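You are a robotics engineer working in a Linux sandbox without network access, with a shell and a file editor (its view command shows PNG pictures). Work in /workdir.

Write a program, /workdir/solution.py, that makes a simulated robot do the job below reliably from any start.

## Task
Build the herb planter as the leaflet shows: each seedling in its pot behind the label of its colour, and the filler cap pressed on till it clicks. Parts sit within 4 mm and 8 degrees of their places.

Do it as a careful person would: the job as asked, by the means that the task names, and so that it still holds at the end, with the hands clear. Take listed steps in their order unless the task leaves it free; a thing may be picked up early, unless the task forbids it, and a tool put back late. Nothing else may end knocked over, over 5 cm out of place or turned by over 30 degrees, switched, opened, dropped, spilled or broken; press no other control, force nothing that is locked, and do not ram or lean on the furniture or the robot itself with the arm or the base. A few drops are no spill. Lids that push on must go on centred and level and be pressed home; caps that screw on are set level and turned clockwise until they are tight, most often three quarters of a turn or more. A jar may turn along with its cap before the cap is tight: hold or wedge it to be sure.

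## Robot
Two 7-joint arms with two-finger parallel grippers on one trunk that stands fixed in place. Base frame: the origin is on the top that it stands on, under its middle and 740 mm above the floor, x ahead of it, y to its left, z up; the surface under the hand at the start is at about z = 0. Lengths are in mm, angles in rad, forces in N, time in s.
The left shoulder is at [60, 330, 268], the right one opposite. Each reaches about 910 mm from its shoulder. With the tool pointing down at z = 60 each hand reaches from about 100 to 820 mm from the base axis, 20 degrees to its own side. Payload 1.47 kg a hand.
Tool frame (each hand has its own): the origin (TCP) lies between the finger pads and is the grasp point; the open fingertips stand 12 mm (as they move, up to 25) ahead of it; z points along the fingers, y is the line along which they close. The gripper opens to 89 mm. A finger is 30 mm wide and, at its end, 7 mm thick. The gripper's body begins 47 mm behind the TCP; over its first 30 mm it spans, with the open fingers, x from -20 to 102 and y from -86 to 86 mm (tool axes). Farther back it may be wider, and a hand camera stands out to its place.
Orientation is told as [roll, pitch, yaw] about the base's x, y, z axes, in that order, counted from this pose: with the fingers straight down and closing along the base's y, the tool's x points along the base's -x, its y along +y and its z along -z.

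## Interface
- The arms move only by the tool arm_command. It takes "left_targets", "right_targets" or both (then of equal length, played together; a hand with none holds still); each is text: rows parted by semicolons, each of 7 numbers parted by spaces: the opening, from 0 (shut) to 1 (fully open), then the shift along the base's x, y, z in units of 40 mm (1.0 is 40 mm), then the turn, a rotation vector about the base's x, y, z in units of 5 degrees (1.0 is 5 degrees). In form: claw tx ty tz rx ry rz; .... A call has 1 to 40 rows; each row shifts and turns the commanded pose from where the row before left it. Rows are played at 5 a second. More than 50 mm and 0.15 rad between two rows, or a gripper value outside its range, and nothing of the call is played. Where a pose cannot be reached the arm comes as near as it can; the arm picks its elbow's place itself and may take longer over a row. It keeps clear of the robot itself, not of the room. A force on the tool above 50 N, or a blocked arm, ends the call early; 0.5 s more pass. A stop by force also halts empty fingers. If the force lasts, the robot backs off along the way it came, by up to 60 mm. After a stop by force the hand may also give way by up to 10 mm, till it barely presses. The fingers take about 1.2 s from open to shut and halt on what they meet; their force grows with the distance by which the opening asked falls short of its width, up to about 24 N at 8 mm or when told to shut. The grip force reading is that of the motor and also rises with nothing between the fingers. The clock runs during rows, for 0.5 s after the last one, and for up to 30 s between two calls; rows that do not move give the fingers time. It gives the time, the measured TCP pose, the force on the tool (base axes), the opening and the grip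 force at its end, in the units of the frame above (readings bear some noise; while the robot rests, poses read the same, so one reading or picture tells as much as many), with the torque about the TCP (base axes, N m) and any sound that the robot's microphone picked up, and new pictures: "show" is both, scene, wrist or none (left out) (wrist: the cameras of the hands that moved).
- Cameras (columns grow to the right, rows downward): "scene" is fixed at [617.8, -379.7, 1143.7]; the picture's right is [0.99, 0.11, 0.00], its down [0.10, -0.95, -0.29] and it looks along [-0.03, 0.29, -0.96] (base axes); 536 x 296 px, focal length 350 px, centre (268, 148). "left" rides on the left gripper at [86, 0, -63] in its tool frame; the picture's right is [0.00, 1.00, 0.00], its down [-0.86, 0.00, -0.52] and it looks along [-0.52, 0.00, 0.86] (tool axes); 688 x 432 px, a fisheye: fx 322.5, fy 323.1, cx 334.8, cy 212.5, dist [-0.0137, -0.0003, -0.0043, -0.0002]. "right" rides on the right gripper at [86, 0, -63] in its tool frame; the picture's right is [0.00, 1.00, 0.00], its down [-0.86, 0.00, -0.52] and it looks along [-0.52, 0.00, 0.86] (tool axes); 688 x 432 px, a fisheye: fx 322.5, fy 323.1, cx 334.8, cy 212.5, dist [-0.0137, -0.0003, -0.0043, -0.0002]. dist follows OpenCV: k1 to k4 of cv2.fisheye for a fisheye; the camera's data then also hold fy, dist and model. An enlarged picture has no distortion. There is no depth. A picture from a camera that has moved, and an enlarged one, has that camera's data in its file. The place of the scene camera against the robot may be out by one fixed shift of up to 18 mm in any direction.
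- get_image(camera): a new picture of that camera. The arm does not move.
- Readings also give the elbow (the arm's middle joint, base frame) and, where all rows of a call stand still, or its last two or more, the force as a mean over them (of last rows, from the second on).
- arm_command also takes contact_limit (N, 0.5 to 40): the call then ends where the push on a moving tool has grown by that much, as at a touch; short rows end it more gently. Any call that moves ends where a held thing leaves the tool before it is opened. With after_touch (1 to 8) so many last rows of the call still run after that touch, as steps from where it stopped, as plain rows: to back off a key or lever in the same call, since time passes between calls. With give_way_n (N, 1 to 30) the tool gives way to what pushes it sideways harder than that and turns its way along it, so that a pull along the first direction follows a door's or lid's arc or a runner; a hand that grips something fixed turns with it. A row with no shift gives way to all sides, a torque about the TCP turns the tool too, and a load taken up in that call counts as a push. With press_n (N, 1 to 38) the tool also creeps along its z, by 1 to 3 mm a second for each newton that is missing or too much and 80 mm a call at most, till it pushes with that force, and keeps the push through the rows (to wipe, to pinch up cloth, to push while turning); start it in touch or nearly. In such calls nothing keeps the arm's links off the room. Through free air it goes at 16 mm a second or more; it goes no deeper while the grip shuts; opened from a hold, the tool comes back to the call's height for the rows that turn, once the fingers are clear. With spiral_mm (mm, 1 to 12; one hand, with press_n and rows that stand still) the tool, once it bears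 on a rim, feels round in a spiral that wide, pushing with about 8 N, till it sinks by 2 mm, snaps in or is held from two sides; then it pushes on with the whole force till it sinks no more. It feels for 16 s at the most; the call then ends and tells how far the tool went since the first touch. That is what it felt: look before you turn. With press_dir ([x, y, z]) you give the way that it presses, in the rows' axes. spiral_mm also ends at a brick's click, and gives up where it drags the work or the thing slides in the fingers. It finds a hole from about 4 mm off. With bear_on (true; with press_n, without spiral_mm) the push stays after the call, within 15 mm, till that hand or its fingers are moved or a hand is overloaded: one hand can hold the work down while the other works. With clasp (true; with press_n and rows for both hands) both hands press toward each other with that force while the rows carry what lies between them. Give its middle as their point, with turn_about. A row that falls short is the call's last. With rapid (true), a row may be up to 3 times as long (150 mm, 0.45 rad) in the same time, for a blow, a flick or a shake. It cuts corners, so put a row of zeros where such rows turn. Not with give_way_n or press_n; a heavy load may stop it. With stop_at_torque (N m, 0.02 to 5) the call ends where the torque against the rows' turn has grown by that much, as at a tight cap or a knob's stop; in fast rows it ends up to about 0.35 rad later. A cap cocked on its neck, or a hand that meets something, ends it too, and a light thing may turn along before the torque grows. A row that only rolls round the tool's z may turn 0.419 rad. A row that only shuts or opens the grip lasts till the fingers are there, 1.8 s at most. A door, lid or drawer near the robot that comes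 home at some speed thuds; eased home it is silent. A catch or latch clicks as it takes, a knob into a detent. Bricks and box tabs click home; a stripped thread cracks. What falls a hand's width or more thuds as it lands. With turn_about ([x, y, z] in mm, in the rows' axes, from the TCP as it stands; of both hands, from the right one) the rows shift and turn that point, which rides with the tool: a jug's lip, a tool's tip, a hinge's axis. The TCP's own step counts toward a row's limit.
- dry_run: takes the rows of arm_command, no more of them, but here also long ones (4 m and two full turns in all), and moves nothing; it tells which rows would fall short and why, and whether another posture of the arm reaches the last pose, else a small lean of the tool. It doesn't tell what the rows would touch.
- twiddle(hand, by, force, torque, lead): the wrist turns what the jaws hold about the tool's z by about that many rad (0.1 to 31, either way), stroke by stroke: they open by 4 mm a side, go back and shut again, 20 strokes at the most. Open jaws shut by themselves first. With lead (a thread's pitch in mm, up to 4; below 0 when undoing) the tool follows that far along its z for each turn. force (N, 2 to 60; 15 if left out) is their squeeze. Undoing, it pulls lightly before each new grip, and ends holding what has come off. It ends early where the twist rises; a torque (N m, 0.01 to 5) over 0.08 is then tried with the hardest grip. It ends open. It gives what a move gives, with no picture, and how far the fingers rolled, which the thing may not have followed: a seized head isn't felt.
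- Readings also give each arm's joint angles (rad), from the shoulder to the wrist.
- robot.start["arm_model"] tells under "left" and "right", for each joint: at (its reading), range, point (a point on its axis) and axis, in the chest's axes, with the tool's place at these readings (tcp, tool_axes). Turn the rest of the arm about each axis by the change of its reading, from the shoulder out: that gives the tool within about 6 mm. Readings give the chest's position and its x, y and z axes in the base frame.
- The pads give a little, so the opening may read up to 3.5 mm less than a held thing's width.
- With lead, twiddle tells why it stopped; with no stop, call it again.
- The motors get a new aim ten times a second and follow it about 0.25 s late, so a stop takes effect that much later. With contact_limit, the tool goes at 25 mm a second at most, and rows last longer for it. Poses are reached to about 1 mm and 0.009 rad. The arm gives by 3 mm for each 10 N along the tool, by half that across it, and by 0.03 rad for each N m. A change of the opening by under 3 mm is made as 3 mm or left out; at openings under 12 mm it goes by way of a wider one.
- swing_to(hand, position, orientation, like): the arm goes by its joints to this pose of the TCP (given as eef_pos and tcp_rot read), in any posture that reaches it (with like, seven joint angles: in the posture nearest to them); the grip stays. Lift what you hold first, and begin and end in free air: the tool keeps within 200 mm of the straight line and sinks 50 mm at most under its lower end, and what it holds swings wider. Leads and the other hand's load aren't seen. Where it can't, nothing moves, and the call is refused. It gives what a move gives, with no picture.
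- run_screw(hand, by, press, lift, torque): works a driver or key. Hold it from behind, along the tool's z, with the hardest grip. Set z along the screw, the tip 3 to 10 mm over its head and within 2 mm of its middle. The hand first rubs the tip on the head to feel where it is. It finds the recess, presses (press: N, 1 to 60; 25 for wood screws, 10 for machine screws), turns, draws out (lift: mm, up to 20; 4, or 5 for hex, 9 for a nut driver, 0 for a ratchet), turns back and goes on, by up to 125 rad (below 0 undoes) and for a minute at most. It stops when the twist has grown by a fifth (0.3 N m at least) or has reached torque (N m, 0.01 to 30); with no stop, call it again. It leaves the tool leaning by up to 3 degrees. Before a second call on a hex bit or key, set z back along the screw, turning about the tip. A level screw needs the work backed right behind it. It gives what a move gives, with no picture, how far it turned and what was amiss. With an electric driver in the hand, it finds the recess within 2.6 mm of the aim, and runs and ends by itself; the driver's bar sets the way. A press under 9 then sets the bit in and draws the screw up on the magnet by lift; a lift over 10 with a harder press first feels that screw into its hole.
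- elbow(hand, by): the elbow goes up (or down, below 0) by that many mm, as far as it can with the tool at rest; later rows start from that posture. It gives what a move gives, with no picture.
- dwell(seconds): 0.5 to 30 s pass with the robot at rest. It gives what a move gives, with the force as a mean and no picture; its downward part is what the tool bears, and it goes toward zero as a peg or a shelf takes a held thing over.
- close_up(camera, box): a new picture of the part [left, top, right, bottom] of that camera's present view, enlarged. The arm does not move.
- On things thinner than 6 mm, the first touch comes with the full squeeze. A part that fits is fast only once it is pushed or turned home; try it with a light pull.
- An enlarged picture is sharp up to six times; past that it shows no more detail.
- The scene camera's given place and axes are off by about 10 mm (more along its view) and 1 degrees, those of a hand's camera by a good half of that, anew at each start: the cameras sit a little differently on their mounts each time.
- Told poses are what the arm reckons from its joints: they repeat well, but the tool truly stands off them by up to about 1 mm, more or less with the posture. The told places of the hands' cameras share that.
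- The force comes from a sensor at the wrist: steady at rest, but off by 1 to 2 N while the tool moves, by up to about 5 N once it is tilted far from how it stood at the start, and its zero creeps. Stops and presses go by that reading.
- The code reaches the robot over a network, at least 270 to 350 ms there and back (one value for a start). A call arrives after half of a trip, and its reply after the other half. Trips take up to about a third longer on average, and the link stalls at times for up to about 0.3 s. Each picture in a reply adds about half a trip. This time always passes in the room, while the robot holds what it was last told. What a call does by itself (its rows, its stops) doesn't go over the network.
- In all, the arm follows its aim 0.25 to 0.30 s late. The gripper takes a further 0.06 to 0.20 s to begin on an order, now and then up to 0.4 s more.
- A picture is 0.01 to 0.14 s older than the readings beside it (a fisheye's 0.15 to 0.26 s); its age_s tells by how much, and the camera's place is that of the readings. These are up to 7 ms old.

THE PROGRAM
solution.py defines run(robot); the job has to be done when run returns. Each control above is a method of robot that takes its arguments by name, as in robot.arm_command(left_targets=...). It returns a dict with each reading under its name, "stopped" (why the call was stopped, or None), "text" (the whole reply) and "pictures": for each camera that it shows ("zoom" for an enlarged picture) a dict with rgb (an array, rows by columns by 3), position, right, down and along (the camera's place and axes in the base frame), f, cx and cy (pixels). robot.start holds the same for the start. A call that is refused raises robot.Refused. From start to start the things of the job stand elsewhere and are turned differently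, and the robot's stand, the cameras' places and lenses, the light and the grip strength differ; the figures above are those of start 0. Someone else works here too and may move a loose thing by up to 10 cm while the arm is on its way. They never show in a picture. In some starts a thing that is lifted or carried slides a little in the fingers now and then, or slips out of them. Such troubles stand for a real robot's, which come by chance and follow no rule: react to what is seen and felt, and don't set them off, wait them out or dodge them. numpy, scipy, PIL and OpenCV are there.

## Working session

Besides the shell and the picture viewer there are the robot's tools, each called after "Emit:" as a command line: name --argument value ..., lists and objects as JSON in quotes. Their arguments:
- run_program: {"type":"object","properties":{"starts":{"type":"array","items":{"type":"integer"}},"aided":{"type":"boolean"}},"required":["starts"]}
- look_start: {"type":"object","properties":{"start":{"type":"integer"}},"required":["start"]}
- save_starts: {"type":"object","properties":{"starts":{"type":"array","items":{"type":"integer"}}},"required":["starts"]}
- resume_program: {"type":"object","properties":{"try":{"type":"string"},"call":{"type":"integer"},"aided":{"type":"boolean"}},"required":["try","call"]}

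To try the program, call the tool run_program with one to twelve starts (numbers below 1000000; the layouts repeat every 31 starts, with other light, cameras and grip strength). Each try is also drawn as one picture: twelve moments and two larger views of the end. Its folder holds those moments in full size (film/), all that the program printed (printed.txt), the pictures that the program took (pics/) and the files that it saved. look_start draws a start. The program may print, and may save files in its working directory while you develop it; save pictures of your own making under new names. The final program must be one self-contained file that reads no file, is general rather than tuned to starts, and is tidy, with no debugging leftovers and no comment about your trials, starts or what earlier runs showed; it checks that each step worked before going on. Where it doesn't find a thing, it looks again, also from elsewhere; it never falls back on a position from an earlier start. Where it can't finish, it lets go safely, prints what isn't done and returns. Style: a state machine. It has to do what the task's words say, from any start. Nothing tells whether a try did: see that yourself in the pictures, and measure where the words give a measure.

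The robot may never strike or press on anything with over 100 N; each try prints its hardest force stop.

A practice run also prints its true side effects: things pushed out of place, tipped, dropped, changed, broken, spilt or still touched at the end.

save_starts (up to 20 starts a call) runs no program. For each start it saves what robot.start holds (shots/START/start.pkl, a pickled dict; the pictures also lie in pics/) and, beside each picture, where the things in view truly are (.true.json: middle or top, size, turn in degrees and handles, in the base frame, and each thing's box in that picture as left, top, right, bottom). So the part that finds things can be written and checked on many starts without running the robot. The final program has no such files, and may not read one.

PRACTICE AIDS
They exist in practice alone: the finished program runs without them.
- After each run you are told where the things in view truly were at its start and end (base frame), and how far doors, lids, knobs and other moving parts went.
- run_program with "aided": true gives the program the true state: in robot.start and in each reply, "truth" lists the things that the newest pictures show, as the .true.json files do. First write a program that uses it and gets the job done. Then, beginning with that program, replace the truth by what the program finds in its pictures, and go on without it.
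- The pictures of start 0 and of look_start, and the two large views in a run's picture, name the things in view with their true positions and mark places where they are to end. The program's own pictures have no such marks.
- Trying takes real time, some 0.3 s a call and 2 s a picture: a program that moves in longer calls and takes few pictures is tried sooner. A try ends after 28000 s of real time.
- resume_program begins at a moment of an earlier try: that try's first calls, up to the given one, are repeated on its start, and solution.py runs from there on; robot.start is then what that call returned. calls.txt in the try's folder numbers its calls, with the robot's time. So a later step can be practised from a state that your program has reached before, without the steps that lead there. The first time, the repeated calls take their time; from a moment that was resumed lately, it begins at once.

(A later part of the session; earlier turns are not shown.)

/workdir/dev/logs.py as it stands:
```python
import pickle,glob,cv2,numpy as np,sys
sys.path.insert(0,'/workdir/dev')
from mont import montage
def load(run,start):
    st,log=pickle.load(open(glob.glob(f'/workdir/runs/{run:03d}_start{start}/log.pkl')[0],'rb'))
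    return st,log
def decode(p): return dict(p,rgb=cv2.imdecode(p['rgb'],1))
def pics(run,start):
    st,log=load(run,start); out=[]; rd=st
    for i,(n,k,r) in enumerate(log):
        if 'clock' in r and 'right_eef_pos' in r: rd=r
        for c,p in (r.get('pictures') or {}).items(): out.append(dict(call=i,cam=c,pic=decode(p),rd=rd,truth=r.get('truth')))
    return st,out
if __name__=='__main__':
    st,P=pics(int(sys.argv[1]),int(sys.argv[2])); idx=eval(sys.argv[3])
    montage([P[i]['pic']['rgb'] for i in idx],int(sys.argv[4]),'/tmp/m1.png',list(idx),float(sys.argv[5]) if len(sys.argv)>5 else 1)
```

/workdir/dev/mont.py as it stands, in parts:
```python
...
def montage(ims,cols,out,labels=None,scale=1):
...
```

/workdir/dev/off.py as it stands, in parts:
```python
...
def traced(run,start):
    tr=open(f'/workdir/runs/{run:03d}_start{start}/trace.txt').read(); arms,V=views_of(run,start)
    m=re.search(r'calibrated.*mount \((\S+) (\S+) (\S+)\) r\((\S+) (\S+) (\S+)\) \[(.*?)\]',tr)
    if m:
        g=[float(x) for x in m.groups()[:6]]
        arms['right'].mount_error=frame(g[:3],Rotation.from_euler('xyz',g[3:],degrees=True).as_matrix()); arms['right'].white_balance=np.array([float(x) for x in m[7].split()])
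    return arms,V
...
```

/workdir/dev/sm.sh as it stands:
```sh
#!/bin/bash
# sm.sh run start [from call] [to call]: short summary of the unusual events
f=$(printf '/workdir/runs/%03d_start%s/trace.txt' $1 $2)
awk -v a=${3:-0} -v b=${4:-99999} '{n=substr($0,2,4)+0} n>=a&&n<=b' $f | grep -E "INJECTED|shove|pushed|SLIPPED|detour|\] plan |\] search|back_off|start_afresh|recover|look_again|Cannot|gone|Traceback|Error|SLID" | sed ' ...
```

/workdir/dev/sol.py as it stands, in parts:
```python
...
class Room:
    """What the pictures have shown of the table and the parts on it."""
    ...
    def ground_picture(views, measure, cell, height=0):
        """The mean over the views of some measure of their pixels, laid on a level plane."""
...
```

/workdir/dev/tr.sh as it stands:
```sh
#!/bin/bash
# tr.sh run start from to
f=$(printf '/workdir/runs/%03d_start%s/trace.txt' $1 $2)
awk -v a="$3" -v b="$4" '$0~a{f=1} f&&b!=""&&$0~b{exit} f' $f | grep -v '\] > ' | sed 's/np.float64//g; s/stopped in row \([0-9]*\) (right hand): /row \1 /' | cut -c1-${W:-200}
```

```bash
cd /workdir/dev; sed -i 's/INJECTED|/INJECTED|shove|pushed|/; s/|travel|/|/' sm.sh; W=150 ./sm.sh 17 0 170 | grep -v "\] > recover" | head -44
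```

```text
[179 349s p55] search pot 1 3 [(([ 404., -197., 24.]), 81, (0.68))]
[180 349s p55] plan pot [ 404. -197. 24.] cost 2.7 w 49 take (405.1 -164.7 38.3) r(-0.0 -35.8 -91.6) leave (468.8 -270.7 76.4) r(-0.2 44.9 -120.1) 12
[202 391s p62] plan green seedling [619. -24. 44.] cost 0.7 w 32 take (619.0 -23.9 69.1) r(-0.2 -0.2 150.0) leave (333.4 -263.6 85.4) r(-0.1 -0.3 150.
[213 416s p66] INJECTED drop green seedling [377.0, -225.5, 133.7]
[217 421s p67] feel 28.4 0.1 SLIPPED
[228 441s p70] search green seedling 1 3 [(([ 432., -155., 26.]), 90, (0.61))]
[229 441s p70] detour green seedling [ 432. -155. 26.] cost 4.6 w 32 take (433.6 -147.6 41.5) r(0.0 45.0 82.0) leave (237.4 -37.6 51.9) r(0.0 -45.0 13
[247 480s p76] plan green seedling [225. -27. 45.] cost 0.7 w 32 take (225.1 -26.3 69.4) r(0.3 -0.3 -105.0) leave (333.4 -263.6 85.4) r(-0.3 0.2 -104.
[267 518s p83] plan purple seedling [ 619. -119. 45.] cost 0.5 w 32 take (619.1 -119.1 69.5) r(0.0 -0.1 165.0) leave (403.3 -263.5 84.8) r(-0.2 -0.2 1
[278 541s p87] INJECTED drop purple seedling [452.1, -230.9, 133.5]
[282 546s p88] feel 28.4 0.1 SLIPPED
[293 567s p91] search purple seedling 1 3 [(([ 484., -183., 20.]), 82, (0.54))]
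[294 567s p91] plan purple seedling [ 484. -183. 20.] cost 3.7 w 32 take (484.5 -157.8 34.3) r(-1.9 -36.5 -88.3) leave (400.6 -273.6 87.4) r(-0.2 45.2
[301 584s p93] > back_off
[303 586s p93] plan purple seedling [ 485. -186. 19.] cost 4.0 w 32 take (485.4 -160.5 33.6) r(2.0 35.2 91.3) leave (408.6 -272.5 87.4) r(-0.0 -45.2 1
[311 607s p95] > back_off
[321 628s p98] search purple seedling 1 3 [(([ 484., -183., 20.]), 81, (0.52))]
[322 628s p98] plan purple seedling [ 484. -183. 20.] cost 8.8 w 32 take (484.7 -156.0 29.3) r(14.0 60.1 104.0) leave (405.9 -267.9 88.1) r(-0.0 -20.2
[329 651s p100] > back_off
[331 653s p100] detour purple seedling [ 484. -183. 20.] cost 5.1 w 32 take (482.4 -177.5 35.8) r(9.7 -36.6 -96.8) leave (611.0 -37.3 51.9) r(0.0 45.0
[354 696s p107] plan purple seedling [619. -24. 44.] cost 0.5 w 32 take (619.4 -23.9 68.4) r(-0.0 -0.0 165.0) leave (403.3 -263.5 84.8) r(-0.2 -0.2 16
[365 721s p111] INJECTED drop purple seedling [422.7, -240.8, 135.7]
[369 726s p112] feel 29.3 0.1 SLIPPED
[380 746s p115] search purple seedling 1 3 [(([ 403., -184., 16.]), 90, (0.52))]
[381 746s p115] shove 36.30882886711933 [ 0. -1. 0.] [42] (426.9 -204.3 60.7) r(0.1 -0.1 -180.0)
[385 776s p115] pushed 35.23016315149661 [2. 8. 0.] None
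[400 802s p119] search purple seedling 1 3 [(([ 403., -184., 16.]), 90, (0.6))]
[401 802s p119] detour purple seedling [ 403. -184. 16.] cost 6.4 w 32 take (395.6 -184.0 31.9) r(-0.0 44.9 176.5) leave (239.8 -119.7 51.9) r(0.0 -45
[408 821s p121] > back_off
[418 840s p124] search purple seedling 1 3 [(([ 404., -184., 16.]), 90, (0.6))]
[422 840s p124] detour purple seedling [ 404. -184. 16.] cost 3.6 w 32 take (416.7 -185.3 32.6) r(0.0 30.2 176.5) leave (631.9 -23.6 42.3) r(0.0 30.0 
[429 868s p126] > back_off
[436 870s p126] shove 70.82029559606323 [-0.02 -1. 0. ] [12] None
[436 870s p126] > start_afresh
[449 909s p129] search purple seedling 1 3 [(([ 403., -185., 16.]), 90, (0.59))]
[450 909s p129] detour purple seedling [ 403. -185. 16.] cost 6.4 w 32 take (395.7 -184.0 31.9) r(0.0 45.0 176.3) leave (239.8 -119.7 51.9) r(0.0 -45.
[457 929s p131] > back_off
[458 931s p131] Cannot go on: the purple seedling will not go into its place
```

```bash
cd /workdir/dev && W=150 ./sm.sh 17 7 500 | grep -v "\] > recover" | head -30; python3 drops.py 17 all
```

```text
[504 1035s p159] plan green label [ 691. -119. 30.] cost 0.9 w 38 take (691.3 -121.0 62.5) r(0.1 9.4 -90.5) leave (338.6 -314.0 100.1) r(-0.1 10.0 -90
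[507 1042s p160] search green label 1 1 [(([ 691., -119., 28.]), 0, (0.67))]
[508 1042s p160] plan green label [ 691. -119. 28.] cost 0.9 w 38 take (691.5 -121.7 59.8) r(0.1 10.1 -89.6) leave (338.6 -314.0 100.1) r(-0.1 10.0 -9
[536 1091s p167] plan purple label [692. 71. 29.] cost 3.4 w 38 take (692.2 63.8 62.9) r(0.2 29.8 -89.8) leave (409.0 -317.2 101.2) r(-0.0 30.1 -90.1)
[548 1116s p171] INJECTED drop purple label [478.8, -222.2, 192.6]
[552 1121s p172] feel 0.0 23.1 SLIPPED
[563 1144s p175] search purple label 1 3 [(([ 551., -180., 7.]), 99, (0.58))]
[564 1144s p175] shove 35.95572996620112 [ 0. -1. 0.] [42] (433.2 -200.5 59.0) r(-0.1 -0.2 -89.8)
[568 1161s p175] pushed 34.98142636605823 [ 1. 10.8 -0.1] None
[583 1188s p179] search purple label 1 3 [(([ 552., -180., 7.]), 99, (0.56))]
[584 1188s p179] detour purple label [ 552. -180. 7.] cost 2.1 w 38 take (562.2 -191.6 27.3) r(-0.4 -9.4 132.9) leave (235.3 65.4 34.0) r(0.0 2.0 150.
[593 1216s p181] > back_off
[595 1218s p181] detour purple label [ 552. -181. 7.] cost 2.6 w 38 take (564.2 -194.0 29.2) r(0.2 -10.2 -48.0) leave (231.1 61.7 37.6) r(-0.0 -27.0 -
[598 1229s p182] search purple label 1 1 []
[607 1249s p185] search purple label 1 3 [(([ 562., -178., 8.]), 99, (0.56))]
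[608 1249s p185] detour purple label [ 562. -178. 8.] cost 2.3 w 38 take (572.7 -189.4 27.6) r(0.4 9.5 -46.6) leave (231.2 61.3 34.0) r(-0.0 -2.0 -60.
[615 1270s p187] > back_off
[625 1291s p190] search purple label 1 3 [(([ 562., -178., 8.]), 99, (0.56))]
[626 1291s p190] detour purple label [ 562. -178. 8.] cost 2.7 w 38 take (573.1 -189.6 31.4) r(0.4 -15.6 -46.9) leave (231.1 61.7 37.6) r(-0.0 -27.0 -
[633 1313s p192] > back_off
[635 1315s p192] detour purple label [ 562. -179. 7.] cost 2.7 w 38 take (574.6 -191.7 28.9) r(0.3 10.4 132.7) leave (235.0 65.6 37.6) r(0.0 27.0 150.
[642 1334s p194] > back_off
[652 1353s p197] search purple label 1 3 [(([ 562., -178., 8.]), 99, (0.56))]
[653 1353s p197] detour purple label [ 562. -178. 8.] cost 4.0 w 38 take (566.6 -183.0 31.8) r(-0.5 35.7 132.9) leave (227.2 70.2 36.5) r(0.0 47.0 150
[660 1377s p199] > back_off
[661 1379s p199] shove 72.85533796687906 [-0. -1. 0.] [12] None
[661 1379s p199] > start_afresh
[674 1407s p202] search purple label 1 3 [(([ 562., -178., 7.]), 99, (0.55))]
[675 1407s p202] detour purple label [ 562. -178. 7.] cost 2.1 w 38 take (572.7 -189.3 27.4) r(-0.5 -9.4 133.6) leave (235.3 65.4 34.0) r(0.0 2.0 150.
[682 1431s p204] > back_off
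17 0 13 lifts; *pot [225, -24]->[260, -72, 222] lies [227, -26, 30] t0; *pot [227, -118]->[426, -233, 239] lies [405, -263, 42] t0; *green seedling [619, -23]->[377, -226, 244] lies [433, -155, 26] t89; green seedling [434, -147]->[237, -38, 66] lies [226, -27, 44] t0; *purple seedling [619, -119]->[451, -231, 244] lies [485, -184, 20] t78; *purple seedling [619, -23]->[422, -241, 245] lies [404, -184, 16] t90
17 6 23 lifts; *green seedling [361, -263]->[340, -270, 246] lies [332, -271, 60] t0; *green seedling [334, -272]->[334, -272, 248] lies [332, -270, 60] t0; *yellow seedling [618, 70]->[595, 17, 216] lies [614, 64, 44] t0; *cloche [142, 64]->[305, -225, 309] lies [280, -195, 45] t13; *cloche [116, -117]->[370, -224, 344] lies [402, -270, 88] t0; *yellow label [692, -32]->[624, -123, 218] lies [654, -105, 13] t90
17 7 20 lifts; *pot [226, 70]->[311, -178, 222] lies [296, -132, 30] t0; *green seedling [619, -25]->[425, -189, 236] lies [464, -155, 44] t0; *cloche [115, -24]->[115, -24, 264] lies [115, -24, 50] t0; cloche [115, -25]->[171, -84, 202] lies [115, -119, 50] t0; *cloche [115, -117]->[336, -222, 343] lies [341, -260, 88] t0; *cloche [206, -17]->[201, 53, 192] lies [235, 57, 42] t135; *purple label [692, 64]->[479, -222, 303] lies [553, -181, 9] t106
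```

```bash
cd /workdir/dev && W=170 ./tr.sh 17 0 '^.23[0-9]' '^.24[78]' | cut -c1-150 | head -16; grep -h "descend" ../runs/017_start[07]/trace.txt | awk '$0~/left [3-9]\.|left [1-9][0-9]/' | cut -c1-75 | head -14; cat > t16.py <<'E'
from off import *
ims=[]
for run,start in ((17,6),(15,3),(15,5)):
    arms,V=traced(run,start); V=V[:11]
    im=np.dstack([Room.ground_picture(V,lambda v:v.rgb[...,c].astype(float),2,10) for c in range(3)]).astype(np.uint8)
    ims.append(np.ascontiguousarray(im[20:500,50:400].transpose(1,0,2)[::-1]))
montage(ims,3,'/tmp/m1.png',[6,3,5],1)
E
python3 t16.py
```

```text
[232  454s p71] free (427.8 -188.6 26.1) r(0.1 89.6 82.0) 0.7 flat []
[232  454s p71] look (427.8 -188.6 26.1) r(0.1 89.6 82.0) E0.71 C0.67 truth [433.0, -155.0, 26.0] yaw -8.0 tilt 89
[234  457s p72] free (427.6 -188.6 26.4) r(0.1 89.9 82.1) 0.71 flat []
[234  457s p72] look (427.6 -188.6 26.4) r(0.1 89.9 82.1) E0.73 C0.68 truth [433.0, -155.0, 26.0] yaw -8.0 tilt 89
[234  457s p72] free (427.7 -188.5 26.4) r(0.1 89.5 82.0) 0.71 flat []
[234  457s p72] both (427.7 -188.5 26.4) r(0.1 89.5 82.0)
[236  462s p72] descend 41.6 left -0.0 F [ 0.1 -0.3  0.2]  None
[237  464s p72] shut 29.3 0.2 F [ 0.2 -0.2  0. ] off [ 0.68  0.22 -0.04]
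[238  464s p73] held (-0.7 -0.0 0.3) r(-0.0 0.3 -0.0) E0.57 C0.64 TRUE-est [-0.4 -0.1  0.5] tilt 90/90
[240  466s p74] feel 29.7 1.1 
[240  466s p74] in hand still E0.62 C0.64 best E0.62 C0.64 (0.0 -0.0 0.0) r(0.0 0.0 -0.0) TRUE-est [-1.  -0.9  0.9] tilt 90/90 
[243  475s p75] feel 29.9 0.2 
[243  475s p75] in hand still E0.56 C0.00 best E0.56 C0.00 (0.0 0.0 -0.0) r(0.0 0.0 -0.0) TRUE-est [-0.8 -0.4  1.1] tilt 0/0 
[246  480s p76] check green seedling (0.7 0.9 0.5) r(0.1 0.5 0.0) off 1.4 E0.84 C0.69 truth [226.0, -27.0, 44.0] yaw 81.0 tilt 0
[ 59  136s p17] descend 11.1 left 7.4 F [ -0.1   0.8 -11. ] stopped in row 
[301  584s p93] descend 44.9 left 4.9 F [-1.  -0.7  1.7] stopped in row 9 (
[311  607s p95] descend 44.9 left 3.5 F [-0.3  0.3  1.3] stopped in row 9 (
[329  651s p100] descend 48.3 left 7.1 F [-0.2 -0.3  1.8] stopped in row 10
[408  821s p121] descend 42.5 left 3.5 F [-0.1 -0.5  1.1] stopped in row 9 
[429  868s p126] descend 42.2 left 3.5 F [-0.6 -1.   1.6] stopped in row 9 
[457  929s p131] descend 41.8 left 3.3 F [-0.3 -0.2  0.9] stopped in row 9 
[ 59  141s p17] descend 9.6 left 3.9 F [ -0.1  -0.3 -10.9] stopped in row 5
[477  984s p151] descend 7.0 left 3.3 F [ 0.   0.  -0.4] stopped in row 4 (
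[498 1026s p158] descend 21.5 left 18.3 F [-0.4 -1.1 -0.3] stopped in row 6
[500 1031s p158] descend 20.9 left 4.0 F [-0.3 -1.   0.1] stopped in row 11
[526 1074s p166] descend 21.4 left 15.1 F [-0.1  0.6 -0.8] stopped in row 6
[528 1078s p166] descend 21.3 left 15.5 F [-0.2  0.3 -0.1] stopped in row 6
[530 1082s p166] descend 21.2 left 15.4 F [0.3 1.  0. ] stopped in row 6 (r
```

View /tmp/m1.png

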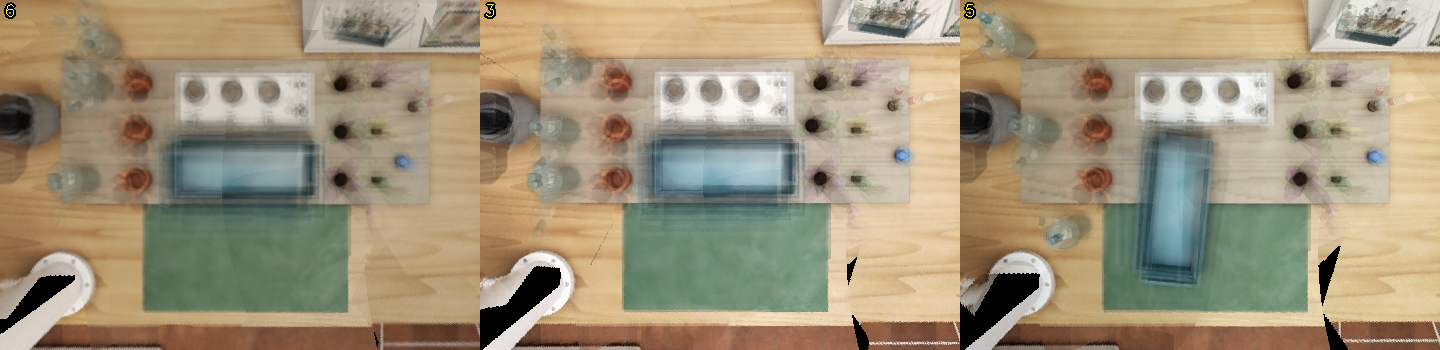

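```bash
cd /workdir/dev && W=175 ./tr.sh 17 7 '^.49[2-9]' '^.53[7-9]' | grep -v "free (\|feel\|descend" | cut -c7-175; grep -c "insert" ../runs/01[5-7]*/trace.txt | tr '\n' ' '; grep "insert" ../runs/01[5-7]*/trace.txt | grep -v "(0, 0)" | cut -c9-110
```

```text
019s p157] in hand still E0.27 C0.29 best E0.55 C0.26 (3.0 -0.1 -0.7) r(-0.1 -2.7 0.0) TRUE-est [1.1 0.5 0.8] tilt 2/0 SLID
019s p157] planter (433.5 -274.9 40.8) r(-0.1 0.1 -0.1) E0.62 C0.80
019s p157] miss [ -2.09   0.48 -38.99] askew 2.9
022s p158] in hand still E0.61 C0.37 best E0.61 C0.37 (0.0 0.0 0.0) r(-0.0 0.0 0.0) TRUE-est [ 1.3  1.  -0.4] tilt 1/0 
022s p158] planter (433.3 -274.3 41.2) r(-0.0 0.2 -0.2) E0.73 C0.72
022s p158] miss [-0.18  0.11  0.45] askew 0.3
026s p158] insert (0, 0) early 0.0 short 15.8
031s p158] insert (0, 1.3) early 0.0 short 1.5
035s p159] planter (433.6 -274.7 40.6) r(0.0 0.1 -0.1) E0.64 C0.77
035s p159] check cloche (-0.4 -0.2 0.7) r(-0.2 -1.4 0.0) off 1.6 E0.58 C0.63 truth [479.0, -259.0, 88.0] yaw -131.0 tilt 0
035s p159] plan green label [ 691. -119.   30.] cost 0.9 w 38 take (691.3 -121.0 62.5) r(0.1 9.4 -90.5) leave (338.6 -314.0 100.1) r(-0.1 10.0 -90.1) 17
042s p160] look (691.4 -121.9 0.1) r(0.0 -0.0 -179.7) E0.62 C0.83 truth [692.0, -119.0, 31.0] yaw 0.0 tilt 0
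042s p160] search green label 1 1 [(array([ 691., -119.,   28.]), 0, (0.67))]
042s p160] plan green label [ 691. -119.   28.] cost 0.9 w 38 take (691.5 -121.7 59.8) r(0.1 10.1 -89.6) leave (338.6 -314.0 100.1) r(-0.1 10.0 -90.1) 17
047s p161] look (691.5 -122.1 0.1) r(-0.0 -0.0 -179.3) E0.54 C0.78 truth [692.0, -119.0, 31.0] yaw 0.0 tilt 0
050s p162] look (692.7 -123.1 0.3) r(-0.0 -0.0 -179.7) E0.50 C0.78 truth [692.0, -119.0, 31.0] yaw 0.0 tilt 0
050s p162] both (691.6 -118.2 9.1) r(0.0 0.0 -179.8)
057s p162] shut 38.1 26.8 F [ 0.4  0.4 -0.5] off [-0.41 -0.68  0.33]
057s p163] held (0.2 0.2 -0.2) r(0.4 0.1 -0.2) E0.40 C0.77 TRUE-est [-0.7  0.7 -1. ] tilt 0/0
060s p164] in hand still E0.59 C0.74 best E0.59 C0.74 (0.0 0.0 0.0) r(0.0 0.0 -0.0) TRUE-est [-0.6  0.5 -1.5] tilt 0/0 
068s p165] in hand still E0.59 C0.78 best E0.59 C0.78 (-0.0 0.0 0.0) r(0.0 0.0 0.0) TRUE-est [-1.2  0.2 -1.4] tilt 0/0 
068s p165] planter (434.0 -273.0 41.1) r(0.0 0.5 -0.4) E0.74 C0.83
068s p165] miss [ 0.1   2.22 -8.  ] askew 0.4
070s p166] in hand still E0.56 C0.76 best E0.56 C0.76 (0.0 -0.0 0.0) r(0.0 0.0 0.0) TRUE-est [-0.6  0.7 -1.1] tilt 0/1 
070s p166] planter (434.0 -273.0 40.9) r(0.0 0.1 -0.2) E0.73 C0.75
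070s p166] miss [ 0.82 -0.49 -1.02] askew 0.6
074s p166] insert (0, 0) early 0.0 short 12.6
078s p166] insert (0, 1.3) early 0.0 short 13.0
082s p166] insert (0, -1.3) early 0.0 short 12.9
087s p166] insert (1.3, 0) early 0.0 short -0.3
091s p167] planter (434.0 -273.0 40.3) r(0.1 0.0 -0.1) E0.75 C0.78
091s p167] check green label (-0.4 -0.3 -0.1) r(0.6 -0.5 -1.0) off 0.8 E0.56 C0.49 truth [340.0, -310.0, 69.0] yaw -1.0 tilt 0
091s p167] plan purple label [692.  71.  29.] cost 3.4 w 38 take (692.2 63.8 62.9) r(0.2 29.8 -89.8) leave (409.0 -317.2 101.2) r(-0.0 30.1 -90.1) 4
../runs/015_start1/trace.txt:20 ../runs/015_start14/trace.txt:46 ../runs/015_start3/trace.txt:34 ../runs/015_start4/trace.txt:28 ../runs/015_start5/trace.txt:39 ../runs/015_start6/trace.txt:20 ../runs/016_start0/trace.txt:24 ../runs/016_start7/trace.txt:10 ../runs/017_start0/trace.txt:14 ../runs/017_start6/trace.txt:41 ../runs/017_start7/trace.txt:30 015_start1/trace.txt:[ 58  130s p17] > insert
015_start1/trace.txt:[ 79  164s p24] > insert
015_start1/trace.txt:[ 99  198s p31] > insert
015_start1/trace.txt:[120  234s p38] > insert
015_start1/trace.txt:[141  269s p45] > insert
015_start1/trace.txt:[161  303s p52] > insert
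015_start1/trace.txt:[202  373s p65] > insert
015_start1/trace.txt:[222  409s p72] > insert
015_start1/trace.txt:[242  446s p79] > insert
015_start1/trace.txt:[264  484s p86] > insert
015_start14/trace.txt:[ 58  139s p17] > insert
015_start14/trace.txt:[ 81  178s p25] > insert
015_start14/trace.txt:[ 84  183s p25] insert (0, 1.3) early 0.0 short 5.8
015_start14/trace.txt:[ 86  187s p25] insert (0, -1.3) early 0.0 short 4.3
015_start14/trace.txt:[ 88  191s p25] insert (1.3, 0) early 0.0 short 5.3
015_start14/trace.txt:[ 90  195s p25] insert (-1.3, 0) early 0.0 short 5.5
015_start14/trace.txt:[ 92  198s p25] insert (0, 2.5) early 0.0 short 5.3
015_start14/trace.txt:[ 94  202s p25] insert (0, -2.5) early 0.0 short 4.9
015_start14/trace.txt:[100  210s p27] > insert
015_start14/trace.txt:[103  216s p27] insert (0, 1.3) early 0.0 short 4.8
015_start14/trace.txt:[105  220s p27] insert (0, -1.3) early 0.0 short 4.5
015_start14/trace.txt:[107  224s p27] insert (1.3, 0) early 0.0 short 8.5
015_start14/trace.txt:[109  227s p27] insert (-1.3, 0) early 0.0 short 7.8
015_start14/trace.txt:[111  231s p27] insert (0, 2.5) early 0.0 short 5.0
015_start14/trace.txt:[113  235s p27] insert (0, -2.5) early 0.0 short 3.5
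015_start14/trace.txt:[132  268s p34] > insert
015_start14/trace.txt:[156  312s p42] > insert
015_start14/trace.txt:[209  405s p59] > insert
015_start14/trace.txt:[229  442s p66] > insert
015_start14/trace.txt:[270  512s p79] > insert
015_start14/trace.txt:[300  566s p88] > insert
015_start14/trace.txt:[320  604s p95] > insert
015_start14/trace.txt:[342  644s p102] > insert
015_start14/trace.txt:[365  696s p109] > insert
015_start14/trace.txt:[387  740s p116] > insert
015_start14/trace.txt:[390  746s p116] insert (0, 1.3) early 0.0 short 13.9
015_start14/trace.txt:[392  750s p116] insert (0, -1.3) early 0.0 short 13.4
015_start14/trace.txt:[394  753s p116] insert (1.3, 0) early 0.0 short 14.2
015_start14/trace.txt:[396  758s p116] insert (-1.3, 0) early 0.0 short 0.5
015_start14/trace.txt:[422  802s p125] > insert
015_start14/trace.txt:[444  842s p132] > insert
015_start3/trace.txt:[ 57  134s p17] > insert
015_start3/trace.txt:[ 78  170s p24] > insert
015_start3/trace.txt:[ 98  204s p31] > insert
015_start3/trace.txt:[122  249s p39] > insert
015_start3/trace.txt:[143  285s p46] > insert
015_start3/trace.txt:[163  321s p53] > insert
015_start3/trace.txt:[183  357s p60] > insert
015_start3/trace.txt:[203  394s p67] > insert
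015_start3/trace.txt:[223  433s p74] > insert
015_start3/trace.txt:[245  472s p81] > insert
015_start3/trace.txt:[267  511s p88] > insert
015_start3/trace.txt:[289  551s p95] > insert
015_start3/trace.txt:[310  593s p102] > insert
015_start3/trace.txt:[331  634s p109] > insert
015_start3/trace.txt:[334  640s p109] insert (0, 1.3) early 0.0 short 13.9
015_start3/trace.txt:[336  645s p109] insert (0, -1.3) early 0.0 short -0.2
015_start3/trace.txt:[355  678s p116] > insert
015_start3/trace.txt:[377  718s p123] > insert
015_start4/trace.txt:[ 57  132s p17] > insert
015_start4/trace.txt:[ 78  166s p24] > insert
015_start4/trace.txt:[ 98  199s p31] > insert
015_start4/trace.txt:[119  234s p38] > insert
015_start4/trace.txt:[140  269s p45] > insert
015_start4/trace.txt:[160  302s p52] > insert
015_start4/trace.txt:[201  368s p65] > insert
015_start4/trace.txt:[245  446s p80] > insert
015_start4/trace.txt:[265  483s p87] > insert
015_start4/trace.txt:[292  526s p96] > insert
015_start4/trace.txt:[314  566s p103] > insert
015_start4/trace.txt:[336  603s p110] > insert
015_start4/trace.txt:[358  641s p117] > insert
015_start4/trace.txt:[361  647s p117] insert (0, 1.3) early 0.0 short 15.0
015_start4/trace.txt:[363  653s p117] insert (0, -1.3) early 0.0 short 1.0
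015_start5/trace.txt:[ 57  135s p17] > insert
015_start5/trace.txt:[ 78  169s p24] > insert
015_start5/trace.txt:[ 81  175s p24] insert (0, 1.3) early 0.0 short 6.6
015_start5/trace.txt:[ 83  178s p24] insert (0, -1.3) early 0.0 short 5.1
015_start5/trace.txt:[ 85  182s p24] insert (1.3, 0) early 0.0 short 3.9
015_start5/trace.txt:[112  230s p33] > insert
015_start5/trace.txt:[140  279s p42] > insert
015_start5/trace.txt:[165  322s p51] > insert
015_start5/trace.txt:[186  358s p58] > insert
015_start5/trace.txt:[207  393s p65] > insert
015_start5/trace.txt:[269  506s p84] > insert
015_start5/trace.txt:[389  710s p119] > insert
015_start5/trace.txt:[409  745s p126] > insert
015_start5/trace.txt:[429  783s p133] > insert
015_start5/trace.txt:[451  820s p140] > insert
015_start5/trace.txt:[473  862s p147] > insert
015_start5/trace.txt:[495  903s p154] > insert
015_start5/trace.txt:[517  942s p161] > insert
015_start5/trace.txt:[539  980s p168] > insert
015_start5/trace.txt:[559 1015s p175] > insert
015_start5/trace.txt:[581 1054s p182] > insert
015_start6/trace.txt:[ 57  136s p17] > insert
015_start6/trace.txt:[ 78  171s p24] > insert
015_start6/trace.txt:[200  394s p62] > insert
015_start6/trace.txt:[221  429s p69] > insert
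015_start6/trace.txt:[242  467s p76] > insert
015_start6/trace.txt:[262  503s p83] > insert
015_start6/trace.txt:[369  684s p115] > insert
015_start6/trace.txt:[389  722s p122] > insert
015_start6/trace.txt:[409  760s p129] > insert
015_start6/trace.txt:[451  839s p142] > insert
016_start0/trace.txt:[ 58  138s p17] > insert
016_start0/trace.txt:[ 79  174s p24] > insert
016_start0/trace.txt:[ 99  210s p31] > insert
016_start0/trace.txt:[123  255s p39] > insert
016_start0/trace.txt:[172  344s p54] > insert
016_start0/trace.txt:[192  381s p61] > insert
016_start0/trace.txt:[241  472s p76] > insert
016_start0/trace.txt:[261  504s p83] > insert
016_start0/trace.txt:[308  596s p98] > insert
016_start0/trace.txt:[328  637s p105] > insert
016_start0/trace.txt:[377  741s p120] > insert
016_start0/trace.txt:[427  836s p135] > insert
016_start7/trace.txt:[ 58  142s p17] > insert
016_start7/trace.txt:[ 79  178s p24] > insert
016_start7/trace.txt:[128  263s p39] > insert
016_start7/trace.txt:[148  300s p46] > insert
016_start7/trace.txt:[169  336s p53] > insert
017_start0/trace.txt:[ 58  134s p17] > insert
017_start0/trace.txt:[ 79  168s p24] > insert
017_start0/trace.txt:[ 99  204s p31] > insert
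017_start0/trace.txt:[148  292s p46] > insert
017_start0/trace.txt:[197  382s p61] > insert
017_start0/trace.txt:[262  509s p82] > insert
017_start0/trace.txt:[349  691s p106] > insert
017_start6/trace.txt:[ 58  136s p17] > insert
017_start6/trace.txt:[ 79  171s p24] > insert
017_start6/trace.txt:[ 99  206s p31] > insert
017_start6/trace.txt:[125  250s p40] > insert
017_start6/trace.txt:[149  289s p48] > insert
017_start6/trace.txt:[171  328s p56] > insert
017_start6/trace.txt:[255  481s p81] > insert
017_start6/trace.txt:[304  566s p96] > insert
017_start6/trace.txt:[353  656s p111] > insert
017_start6/trace.txt:[375  695s p118] > insert
017_start6/trace.txt:[425  791s p133] > insert
017_start6/trace.txt:[447  828s p140] > insert
017_start6/trace.txt:[450  835s p140] insert (0, 1.3) early 0.0 short 11.5
017_start6/trace.txt:[452  840s p140] insert (0, -1.3) early 0.0 short -2.3
017_start6/trace.txt:[473  876s p147] > insert
017_start6/trace.txt:[476  882s p147] insert (0, 1.3) early 0.0 short 13.4
017_start6/trace.txt:[478  885s p147] insert (0, -1.3) early 0.0 short 13.7
017_start6/trace.txt:[480  889s p147] insert (1.3, 0) early 0.0 short 13.9
017_start6/trace.txt:[482  893s p147] insert (-1.3, 0) early 0.0 short -0.0
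017_start6/trace.txt:[530  983s p162] > insert
017_start6/trace.txt:[553 1027s p169] > insert
017_start6/trace.txt:[573 1066s p176] > insert
017_start6/trace.txt:[595 1105s p183] > insert
017_start6/trace.txt:[598 1112s p183] insert (0, 1.3) early 0.0 short 2.2
017_start7/trace.txt:[ 58  139s p17] > insert
017_start7/trace.txt:[ 79  175s p24] > insert
017_start7/trace.txt:[127  261s p39] > insert
017_start7/trace.txt:[148  297s p46] > insert
017_start7/trace.txt:[169  335s p53] > insert
017_start7/trace.txt:[217  421s p68] > insert
017_start7/trace.txt:[237  457s p75] > insert
017_start7/trace.txt:[257  494s p82] > insert
017_start7/trace.txt:[379  763s p121] > insert
017_start7/trace.txt:[429  861s p136] > insert
017_start7/trace.txt:[476  982s p151] > insert
017_start7/trace.txt:[497 1024s p158] > insert
017_start7/trace.txt:[500 1031s p158] insert (0, 1.3) early 0.0 short 1.5
017_start7/trace.txt:[525 1072s p166] > insert
017_start7/trace.txt:[528 1078s p166] insert (0, 1.3) early 0.0 short 13.0
017_start7/trace.txt:[530 1082s p166] insert (0, -1.3) early 0.0 short 12.9
017_start7/trace.txt:[532 1087s p166] insert (1.3, 0) early 0.0 short -0.3
```

```bash
cd /workdir/dev; wc -l src/*.py; cat src/10_geometry.py src/20_arm.py
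```

```text
   71 src/10_geometry.py
  142 src/20_arm.py
  105 src/30_shapes.py
  185 src/35_parts.py
  294 src/40_view.py
  322 src/50_room.py
  131 src/60_plan.py
  577 src/70_job.py
 1827 total
"""Builds the herb planter of the leaflet.

The wrist camera finds every part by its colour and measures it by fitting a model of its edges. The trough goes
on to the work mat; the other parts follow in the leaflet's order, each measured again in the fingers just above
its seat and checked by a picture once it is let go. Lengths are in mm and angles in degrees; poses are 4 x 4 frames.
"""
from dataclasses import dataclass, replace
from functools import cached_property
from itertools import chain, islice, product

import cv2
import numpy as np
from numpy.linalg import inv, norm
from scipy.ndimage import affine_transform, binary_erosion, gaussian_filter, gaussian_filter1d
from scipy.spatial.transform import Rotation


# ---------------------------------------------------------------------------------------------------- frames

def frame(position=(0, 0, 0), axes=np.eye(3)):
    pose = np.eye(4)
    pose[:3, :3], pose[:3, 3] = axes, position
    return pose


def shift(x=0.0, y=0.0, z=0.0):
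    return frame((x, y, z))


def spin(x=0.0, y=0.0, z=0.0):
    """The frame turned by this rotation vector."""
    return frame(axes=Rotation.from_rotvec((x, y, z), degrees=True).as_matrix())


def carried(pose, points):
    """Points of a frame (or of a stack of frames), in the frame's parent."""
    return np.asarray(points) @ np.swapaxes(pose[..., :3, :3], -1, -2) + pose[..., None, :3, 3]


def turn_between(start, goal):
    return Rotation.from_matrix(goal[:3, :3] @ start[:3, :3].T).as_rotvec(degrees=True)


def angle_between(a, b):
    return np.degrees(np.arctan2(norm(np.cross(a, b)), np.dot(a, b)))


def tilt_of(pose):
    return angle_between(pose[:3, 2], (0, 0, 1))


def yaw_of(pose):
    return np.degrees(np.arctan2(pose[1, 0] - pose[0, 1], pose[0, 0] + pose[1, 1]))


def levelled(pose, height):
    """The pose stood upright at this height."""
    return shift(*pose[:2, 3], height) @ spin(z=yaw_of(pose))


def distance(a, b):
    return norm(a[:3, 3] - b[:3, 3])


def box_surface(low, high, step):
    """Points on the faces of a box."""
    counts = np.ceil((np.array(high) - low) / step).astype(int) + 1
    index = np.indices(counts).reshape(3, -1).T
    on_face = ((index == 0) | (index == counts - 1)).any(axis=1)
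    return low + index[on_face] / (counts - 1) * (np.array(high) - low)


# ---------------------------------------------------------------------------------------------------- the arms

FULL_OPENING = 89.0
WRIST_BEHIND_TCP = 270.0
HAND_DOWN = np.diag([-1.0, 1.0, -1.0, 1.0])
CAMERA_MOUNT = shift(86, 0, -63) @ spin(y=-31.14) @ spin(z=90)


def tool_pose(position, yaw, lean=0.0):
    """The hand pointing down, turned by yaw; a positive lean lowers its camera."""
    return frame(position) @ spin(z=yaw) @ spin(y=-lean) @ HAND_DOWN


def aimed_at(target, reach, yaw, lean):
    """The pose of the hand from which its camera looks at the target from that far."""
    camera = tool_pose((0, 0, 0), yaw, lean) @ CAMERA_MOUNT
    return tool_pose(np.array(target) - reach * camera[:3, 2] - camera[:3, 3], yaw, lean)


def fingertip(opening):
    """How far the fingertips stand ahead of the TCP."""
    return np.interp(opening, (0, 15, 30, 45, 60, 89), (24.6, 25.3, 25.0, 23.5, 21.2, 12.4))


def finger_pieces(opening):
    """Pads, ribs and links of both fingers, as point sets in the tool frame."""
    tip, half = fingertip(opening), opening / 2
    one = [box_surface((-16, half, tip - 40), (16, half + 7, tip), 4),
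           box_surface((-8, half + 7, tip - 40), (8, half + 12, tip - 8), 5),
           box_surface((-16, half, -50), (16, half + 26, tip - 40), 8),
           box_surface((-16, 0, -77), (16, half + 43, -42), 10)]
    return one + [piece * (1, -1, 1) for piece in one]


def hand_points(*openings):
    body = [box_surface((-20, -50, -105), (104, 50, -47), 12), box_surface((-48, -62, -200), (48, 62, -77), 16),
            box_surface((-62, -62, -330), (62, 62, -200), 22)]
    return np.vstack(body + [piece for opening in openings for piece in finger_pieces(opening)])


class Arm:
    """One arm with its gripper and wrist camera."""

    def __init__(self, robot, side):
        self.robot, self.side, self.sounds = robot, side, []
        self.slipped = False  # whether a move has ended because the held thing left the fingers
        self.take_in(robot.start)
        chest = frame(robot.start['chest position'], np.array(robot.start['chest axes']).T)
        self.shoulder = carried(chest, robot.start['arm_model'][side]['point'])[1]
        self.asked = min(self.width, FULL_OPENING)
        self.mount_error, self.white_balance = np.eye(4), np.ones(3)

    def take_in(self, reading):
        axes = Rotation.from_euler('xyz', reading[self.side + '_tcp_rot']).as_matrix()
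        self.reading, self.pose = reading, frame(reading[self.side + '_eef_pos'], axes) @ HAND_DOWN
        if reading.get('heard'):
            self.sounds.append(str(reading['heard']))

    @property
    def width(self):
        return self.reading[self.side + '_gripper_width']

    @property
    def squeeze(self):
        return self.reading[self.side + '_grip_force']

    def posture(self, pose):
        """The wrist's distance and bearing from the shoulder, and the tool's twist (0 to 360) against that bearing."""
        wrist = pose[:3, 3] - WRIST_BEHIND_TCP * pose[:3, 2] - self.shoulder
        bearing = np.degrees(np.arctan2(wrist[1], wrist[0]))
        return norm(wrist), bearing, (yaw_of(pose @ HAND_DOWN) - bearing) % 360

    def strain(self, pose):
        """0 for a comfortable pose, growing toward the ends of the arm's reach and the wrist's roll."""
        reach, _, twist = self.posture(pose)
        if not (215 < reach < 712 and 14 < twist < 346):
            return np.inf
        return max(0, reach - 660) / 15 + max(0, 300 - reach) / 30 + (abs(twist - 180) / 150) ** 4

    def track(self, start, goal):
        """Poses on the straight way from start to goal, with the wrist rolling the way round that it can."""
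        ends = []
        for pose in (start, goal):
            yaw = sum(self.posture(pose)[1:])
            ends.append(np.r_[pose[:3, 3], yaw, turn_between(HAND_DOWN, spin(z=-yaw) @ pose)])
        change = ends[1] - ends[0]
        count = int(max(norm(change[:3]) / 30, (abs(change[3]) + norm(change[4:])) / 7)) + 2
        return [frame(e[:3]) @ spin(z=e[3]) @ spin(*e[4:]) @ HAND_DOWN for e in np.linspace(*ends, count)]

    def rows(self, poses, step=40.0, turn_step=8.0):
        """Rows of arm_command through these poses; a repeated pose gives a row that stands still."""
        rows = []
        for start, goal in zip(poses, poses[1:]):
            move, turn = goal[:3, 3] - start[:3, 3], turn_between(start, goal)
            count = int(max(norm(move) / step, norm(turn) / turn_step)) + 1
            row = np.r_[self.asked / FULL_OPENING, move / count / 40, turn / count / 5]
            rows += [' '.join(f'{value:.5f}' for value in row)] * count
        return rows

    def play(self, rows, **options):
        """Plays the rows; tells why they were stopped, or None."""
        for first in range(0, len(rows), 40):
            targets = {self.side + '_targets': '; '.join(rows[first:first + 40])}
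            self.take_in(self.robot.arm_command(**targets, **options))
            if self.reading['stopped']:
                self.slipped |= 'left the tool' in self.reading['stopped']
                return self.reading['stopped']
        return None

    def follow(self, poses, step=40.0, **options):
        return self.play(self.rows([self.pose, *poses], step), **options)

    def set_opening(self, opening):
        self.asked = float(np.clip(opening, 0, FULL_OPENING))
        self.follow([self.pose] * 2)

    def can_follow(self, poses):
        """Whether the arm can go through these poses from where it is."""
        poses = [self.pose, *poses]
        sparse = poses[::len(poses) // 36 + 1] + poses[-1:]
        try:
            reply = self.robot.dry_run(**{self.side + '_targets': '; '.join(self.rows(sparse, 1000, 170))})
        except self.robot.Refused:
            return False
        return 'every row is in reach' in reply['text']

    def swing_to(self, pose, swivel=0.0):
        """Goes by the joints to this pose, elbow up and wrist in the middle of its roll; swivel turns the shoulder."""
        _, bearing, twist = self.posture(pose)
        sign = 1 if self.side == 'right' else -1
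        like = np.radians([sign * bearing + swivel, 0, -swivel, 100, 0, 80, sign * (180 - twist)])
        orientation = Rotation.from_matrix((pose @ HAND_DOWN)[:3, :3]).as_euler('xyz')
        self.take_in(self.robot.swing_to(hand=self.side, position=pose[:3, 3].tolist(),
                                         orientation=orientation.tolist(), like=like.tolist()))

    def push_down(self, force, **options):
        self.follow([self.pose] * 5, press_n=force, press_dir=[0, 0, -1], **options)

    def picture(self):
        return self.robot.get_image(camera=self.side)['pictures'][self.side]
```

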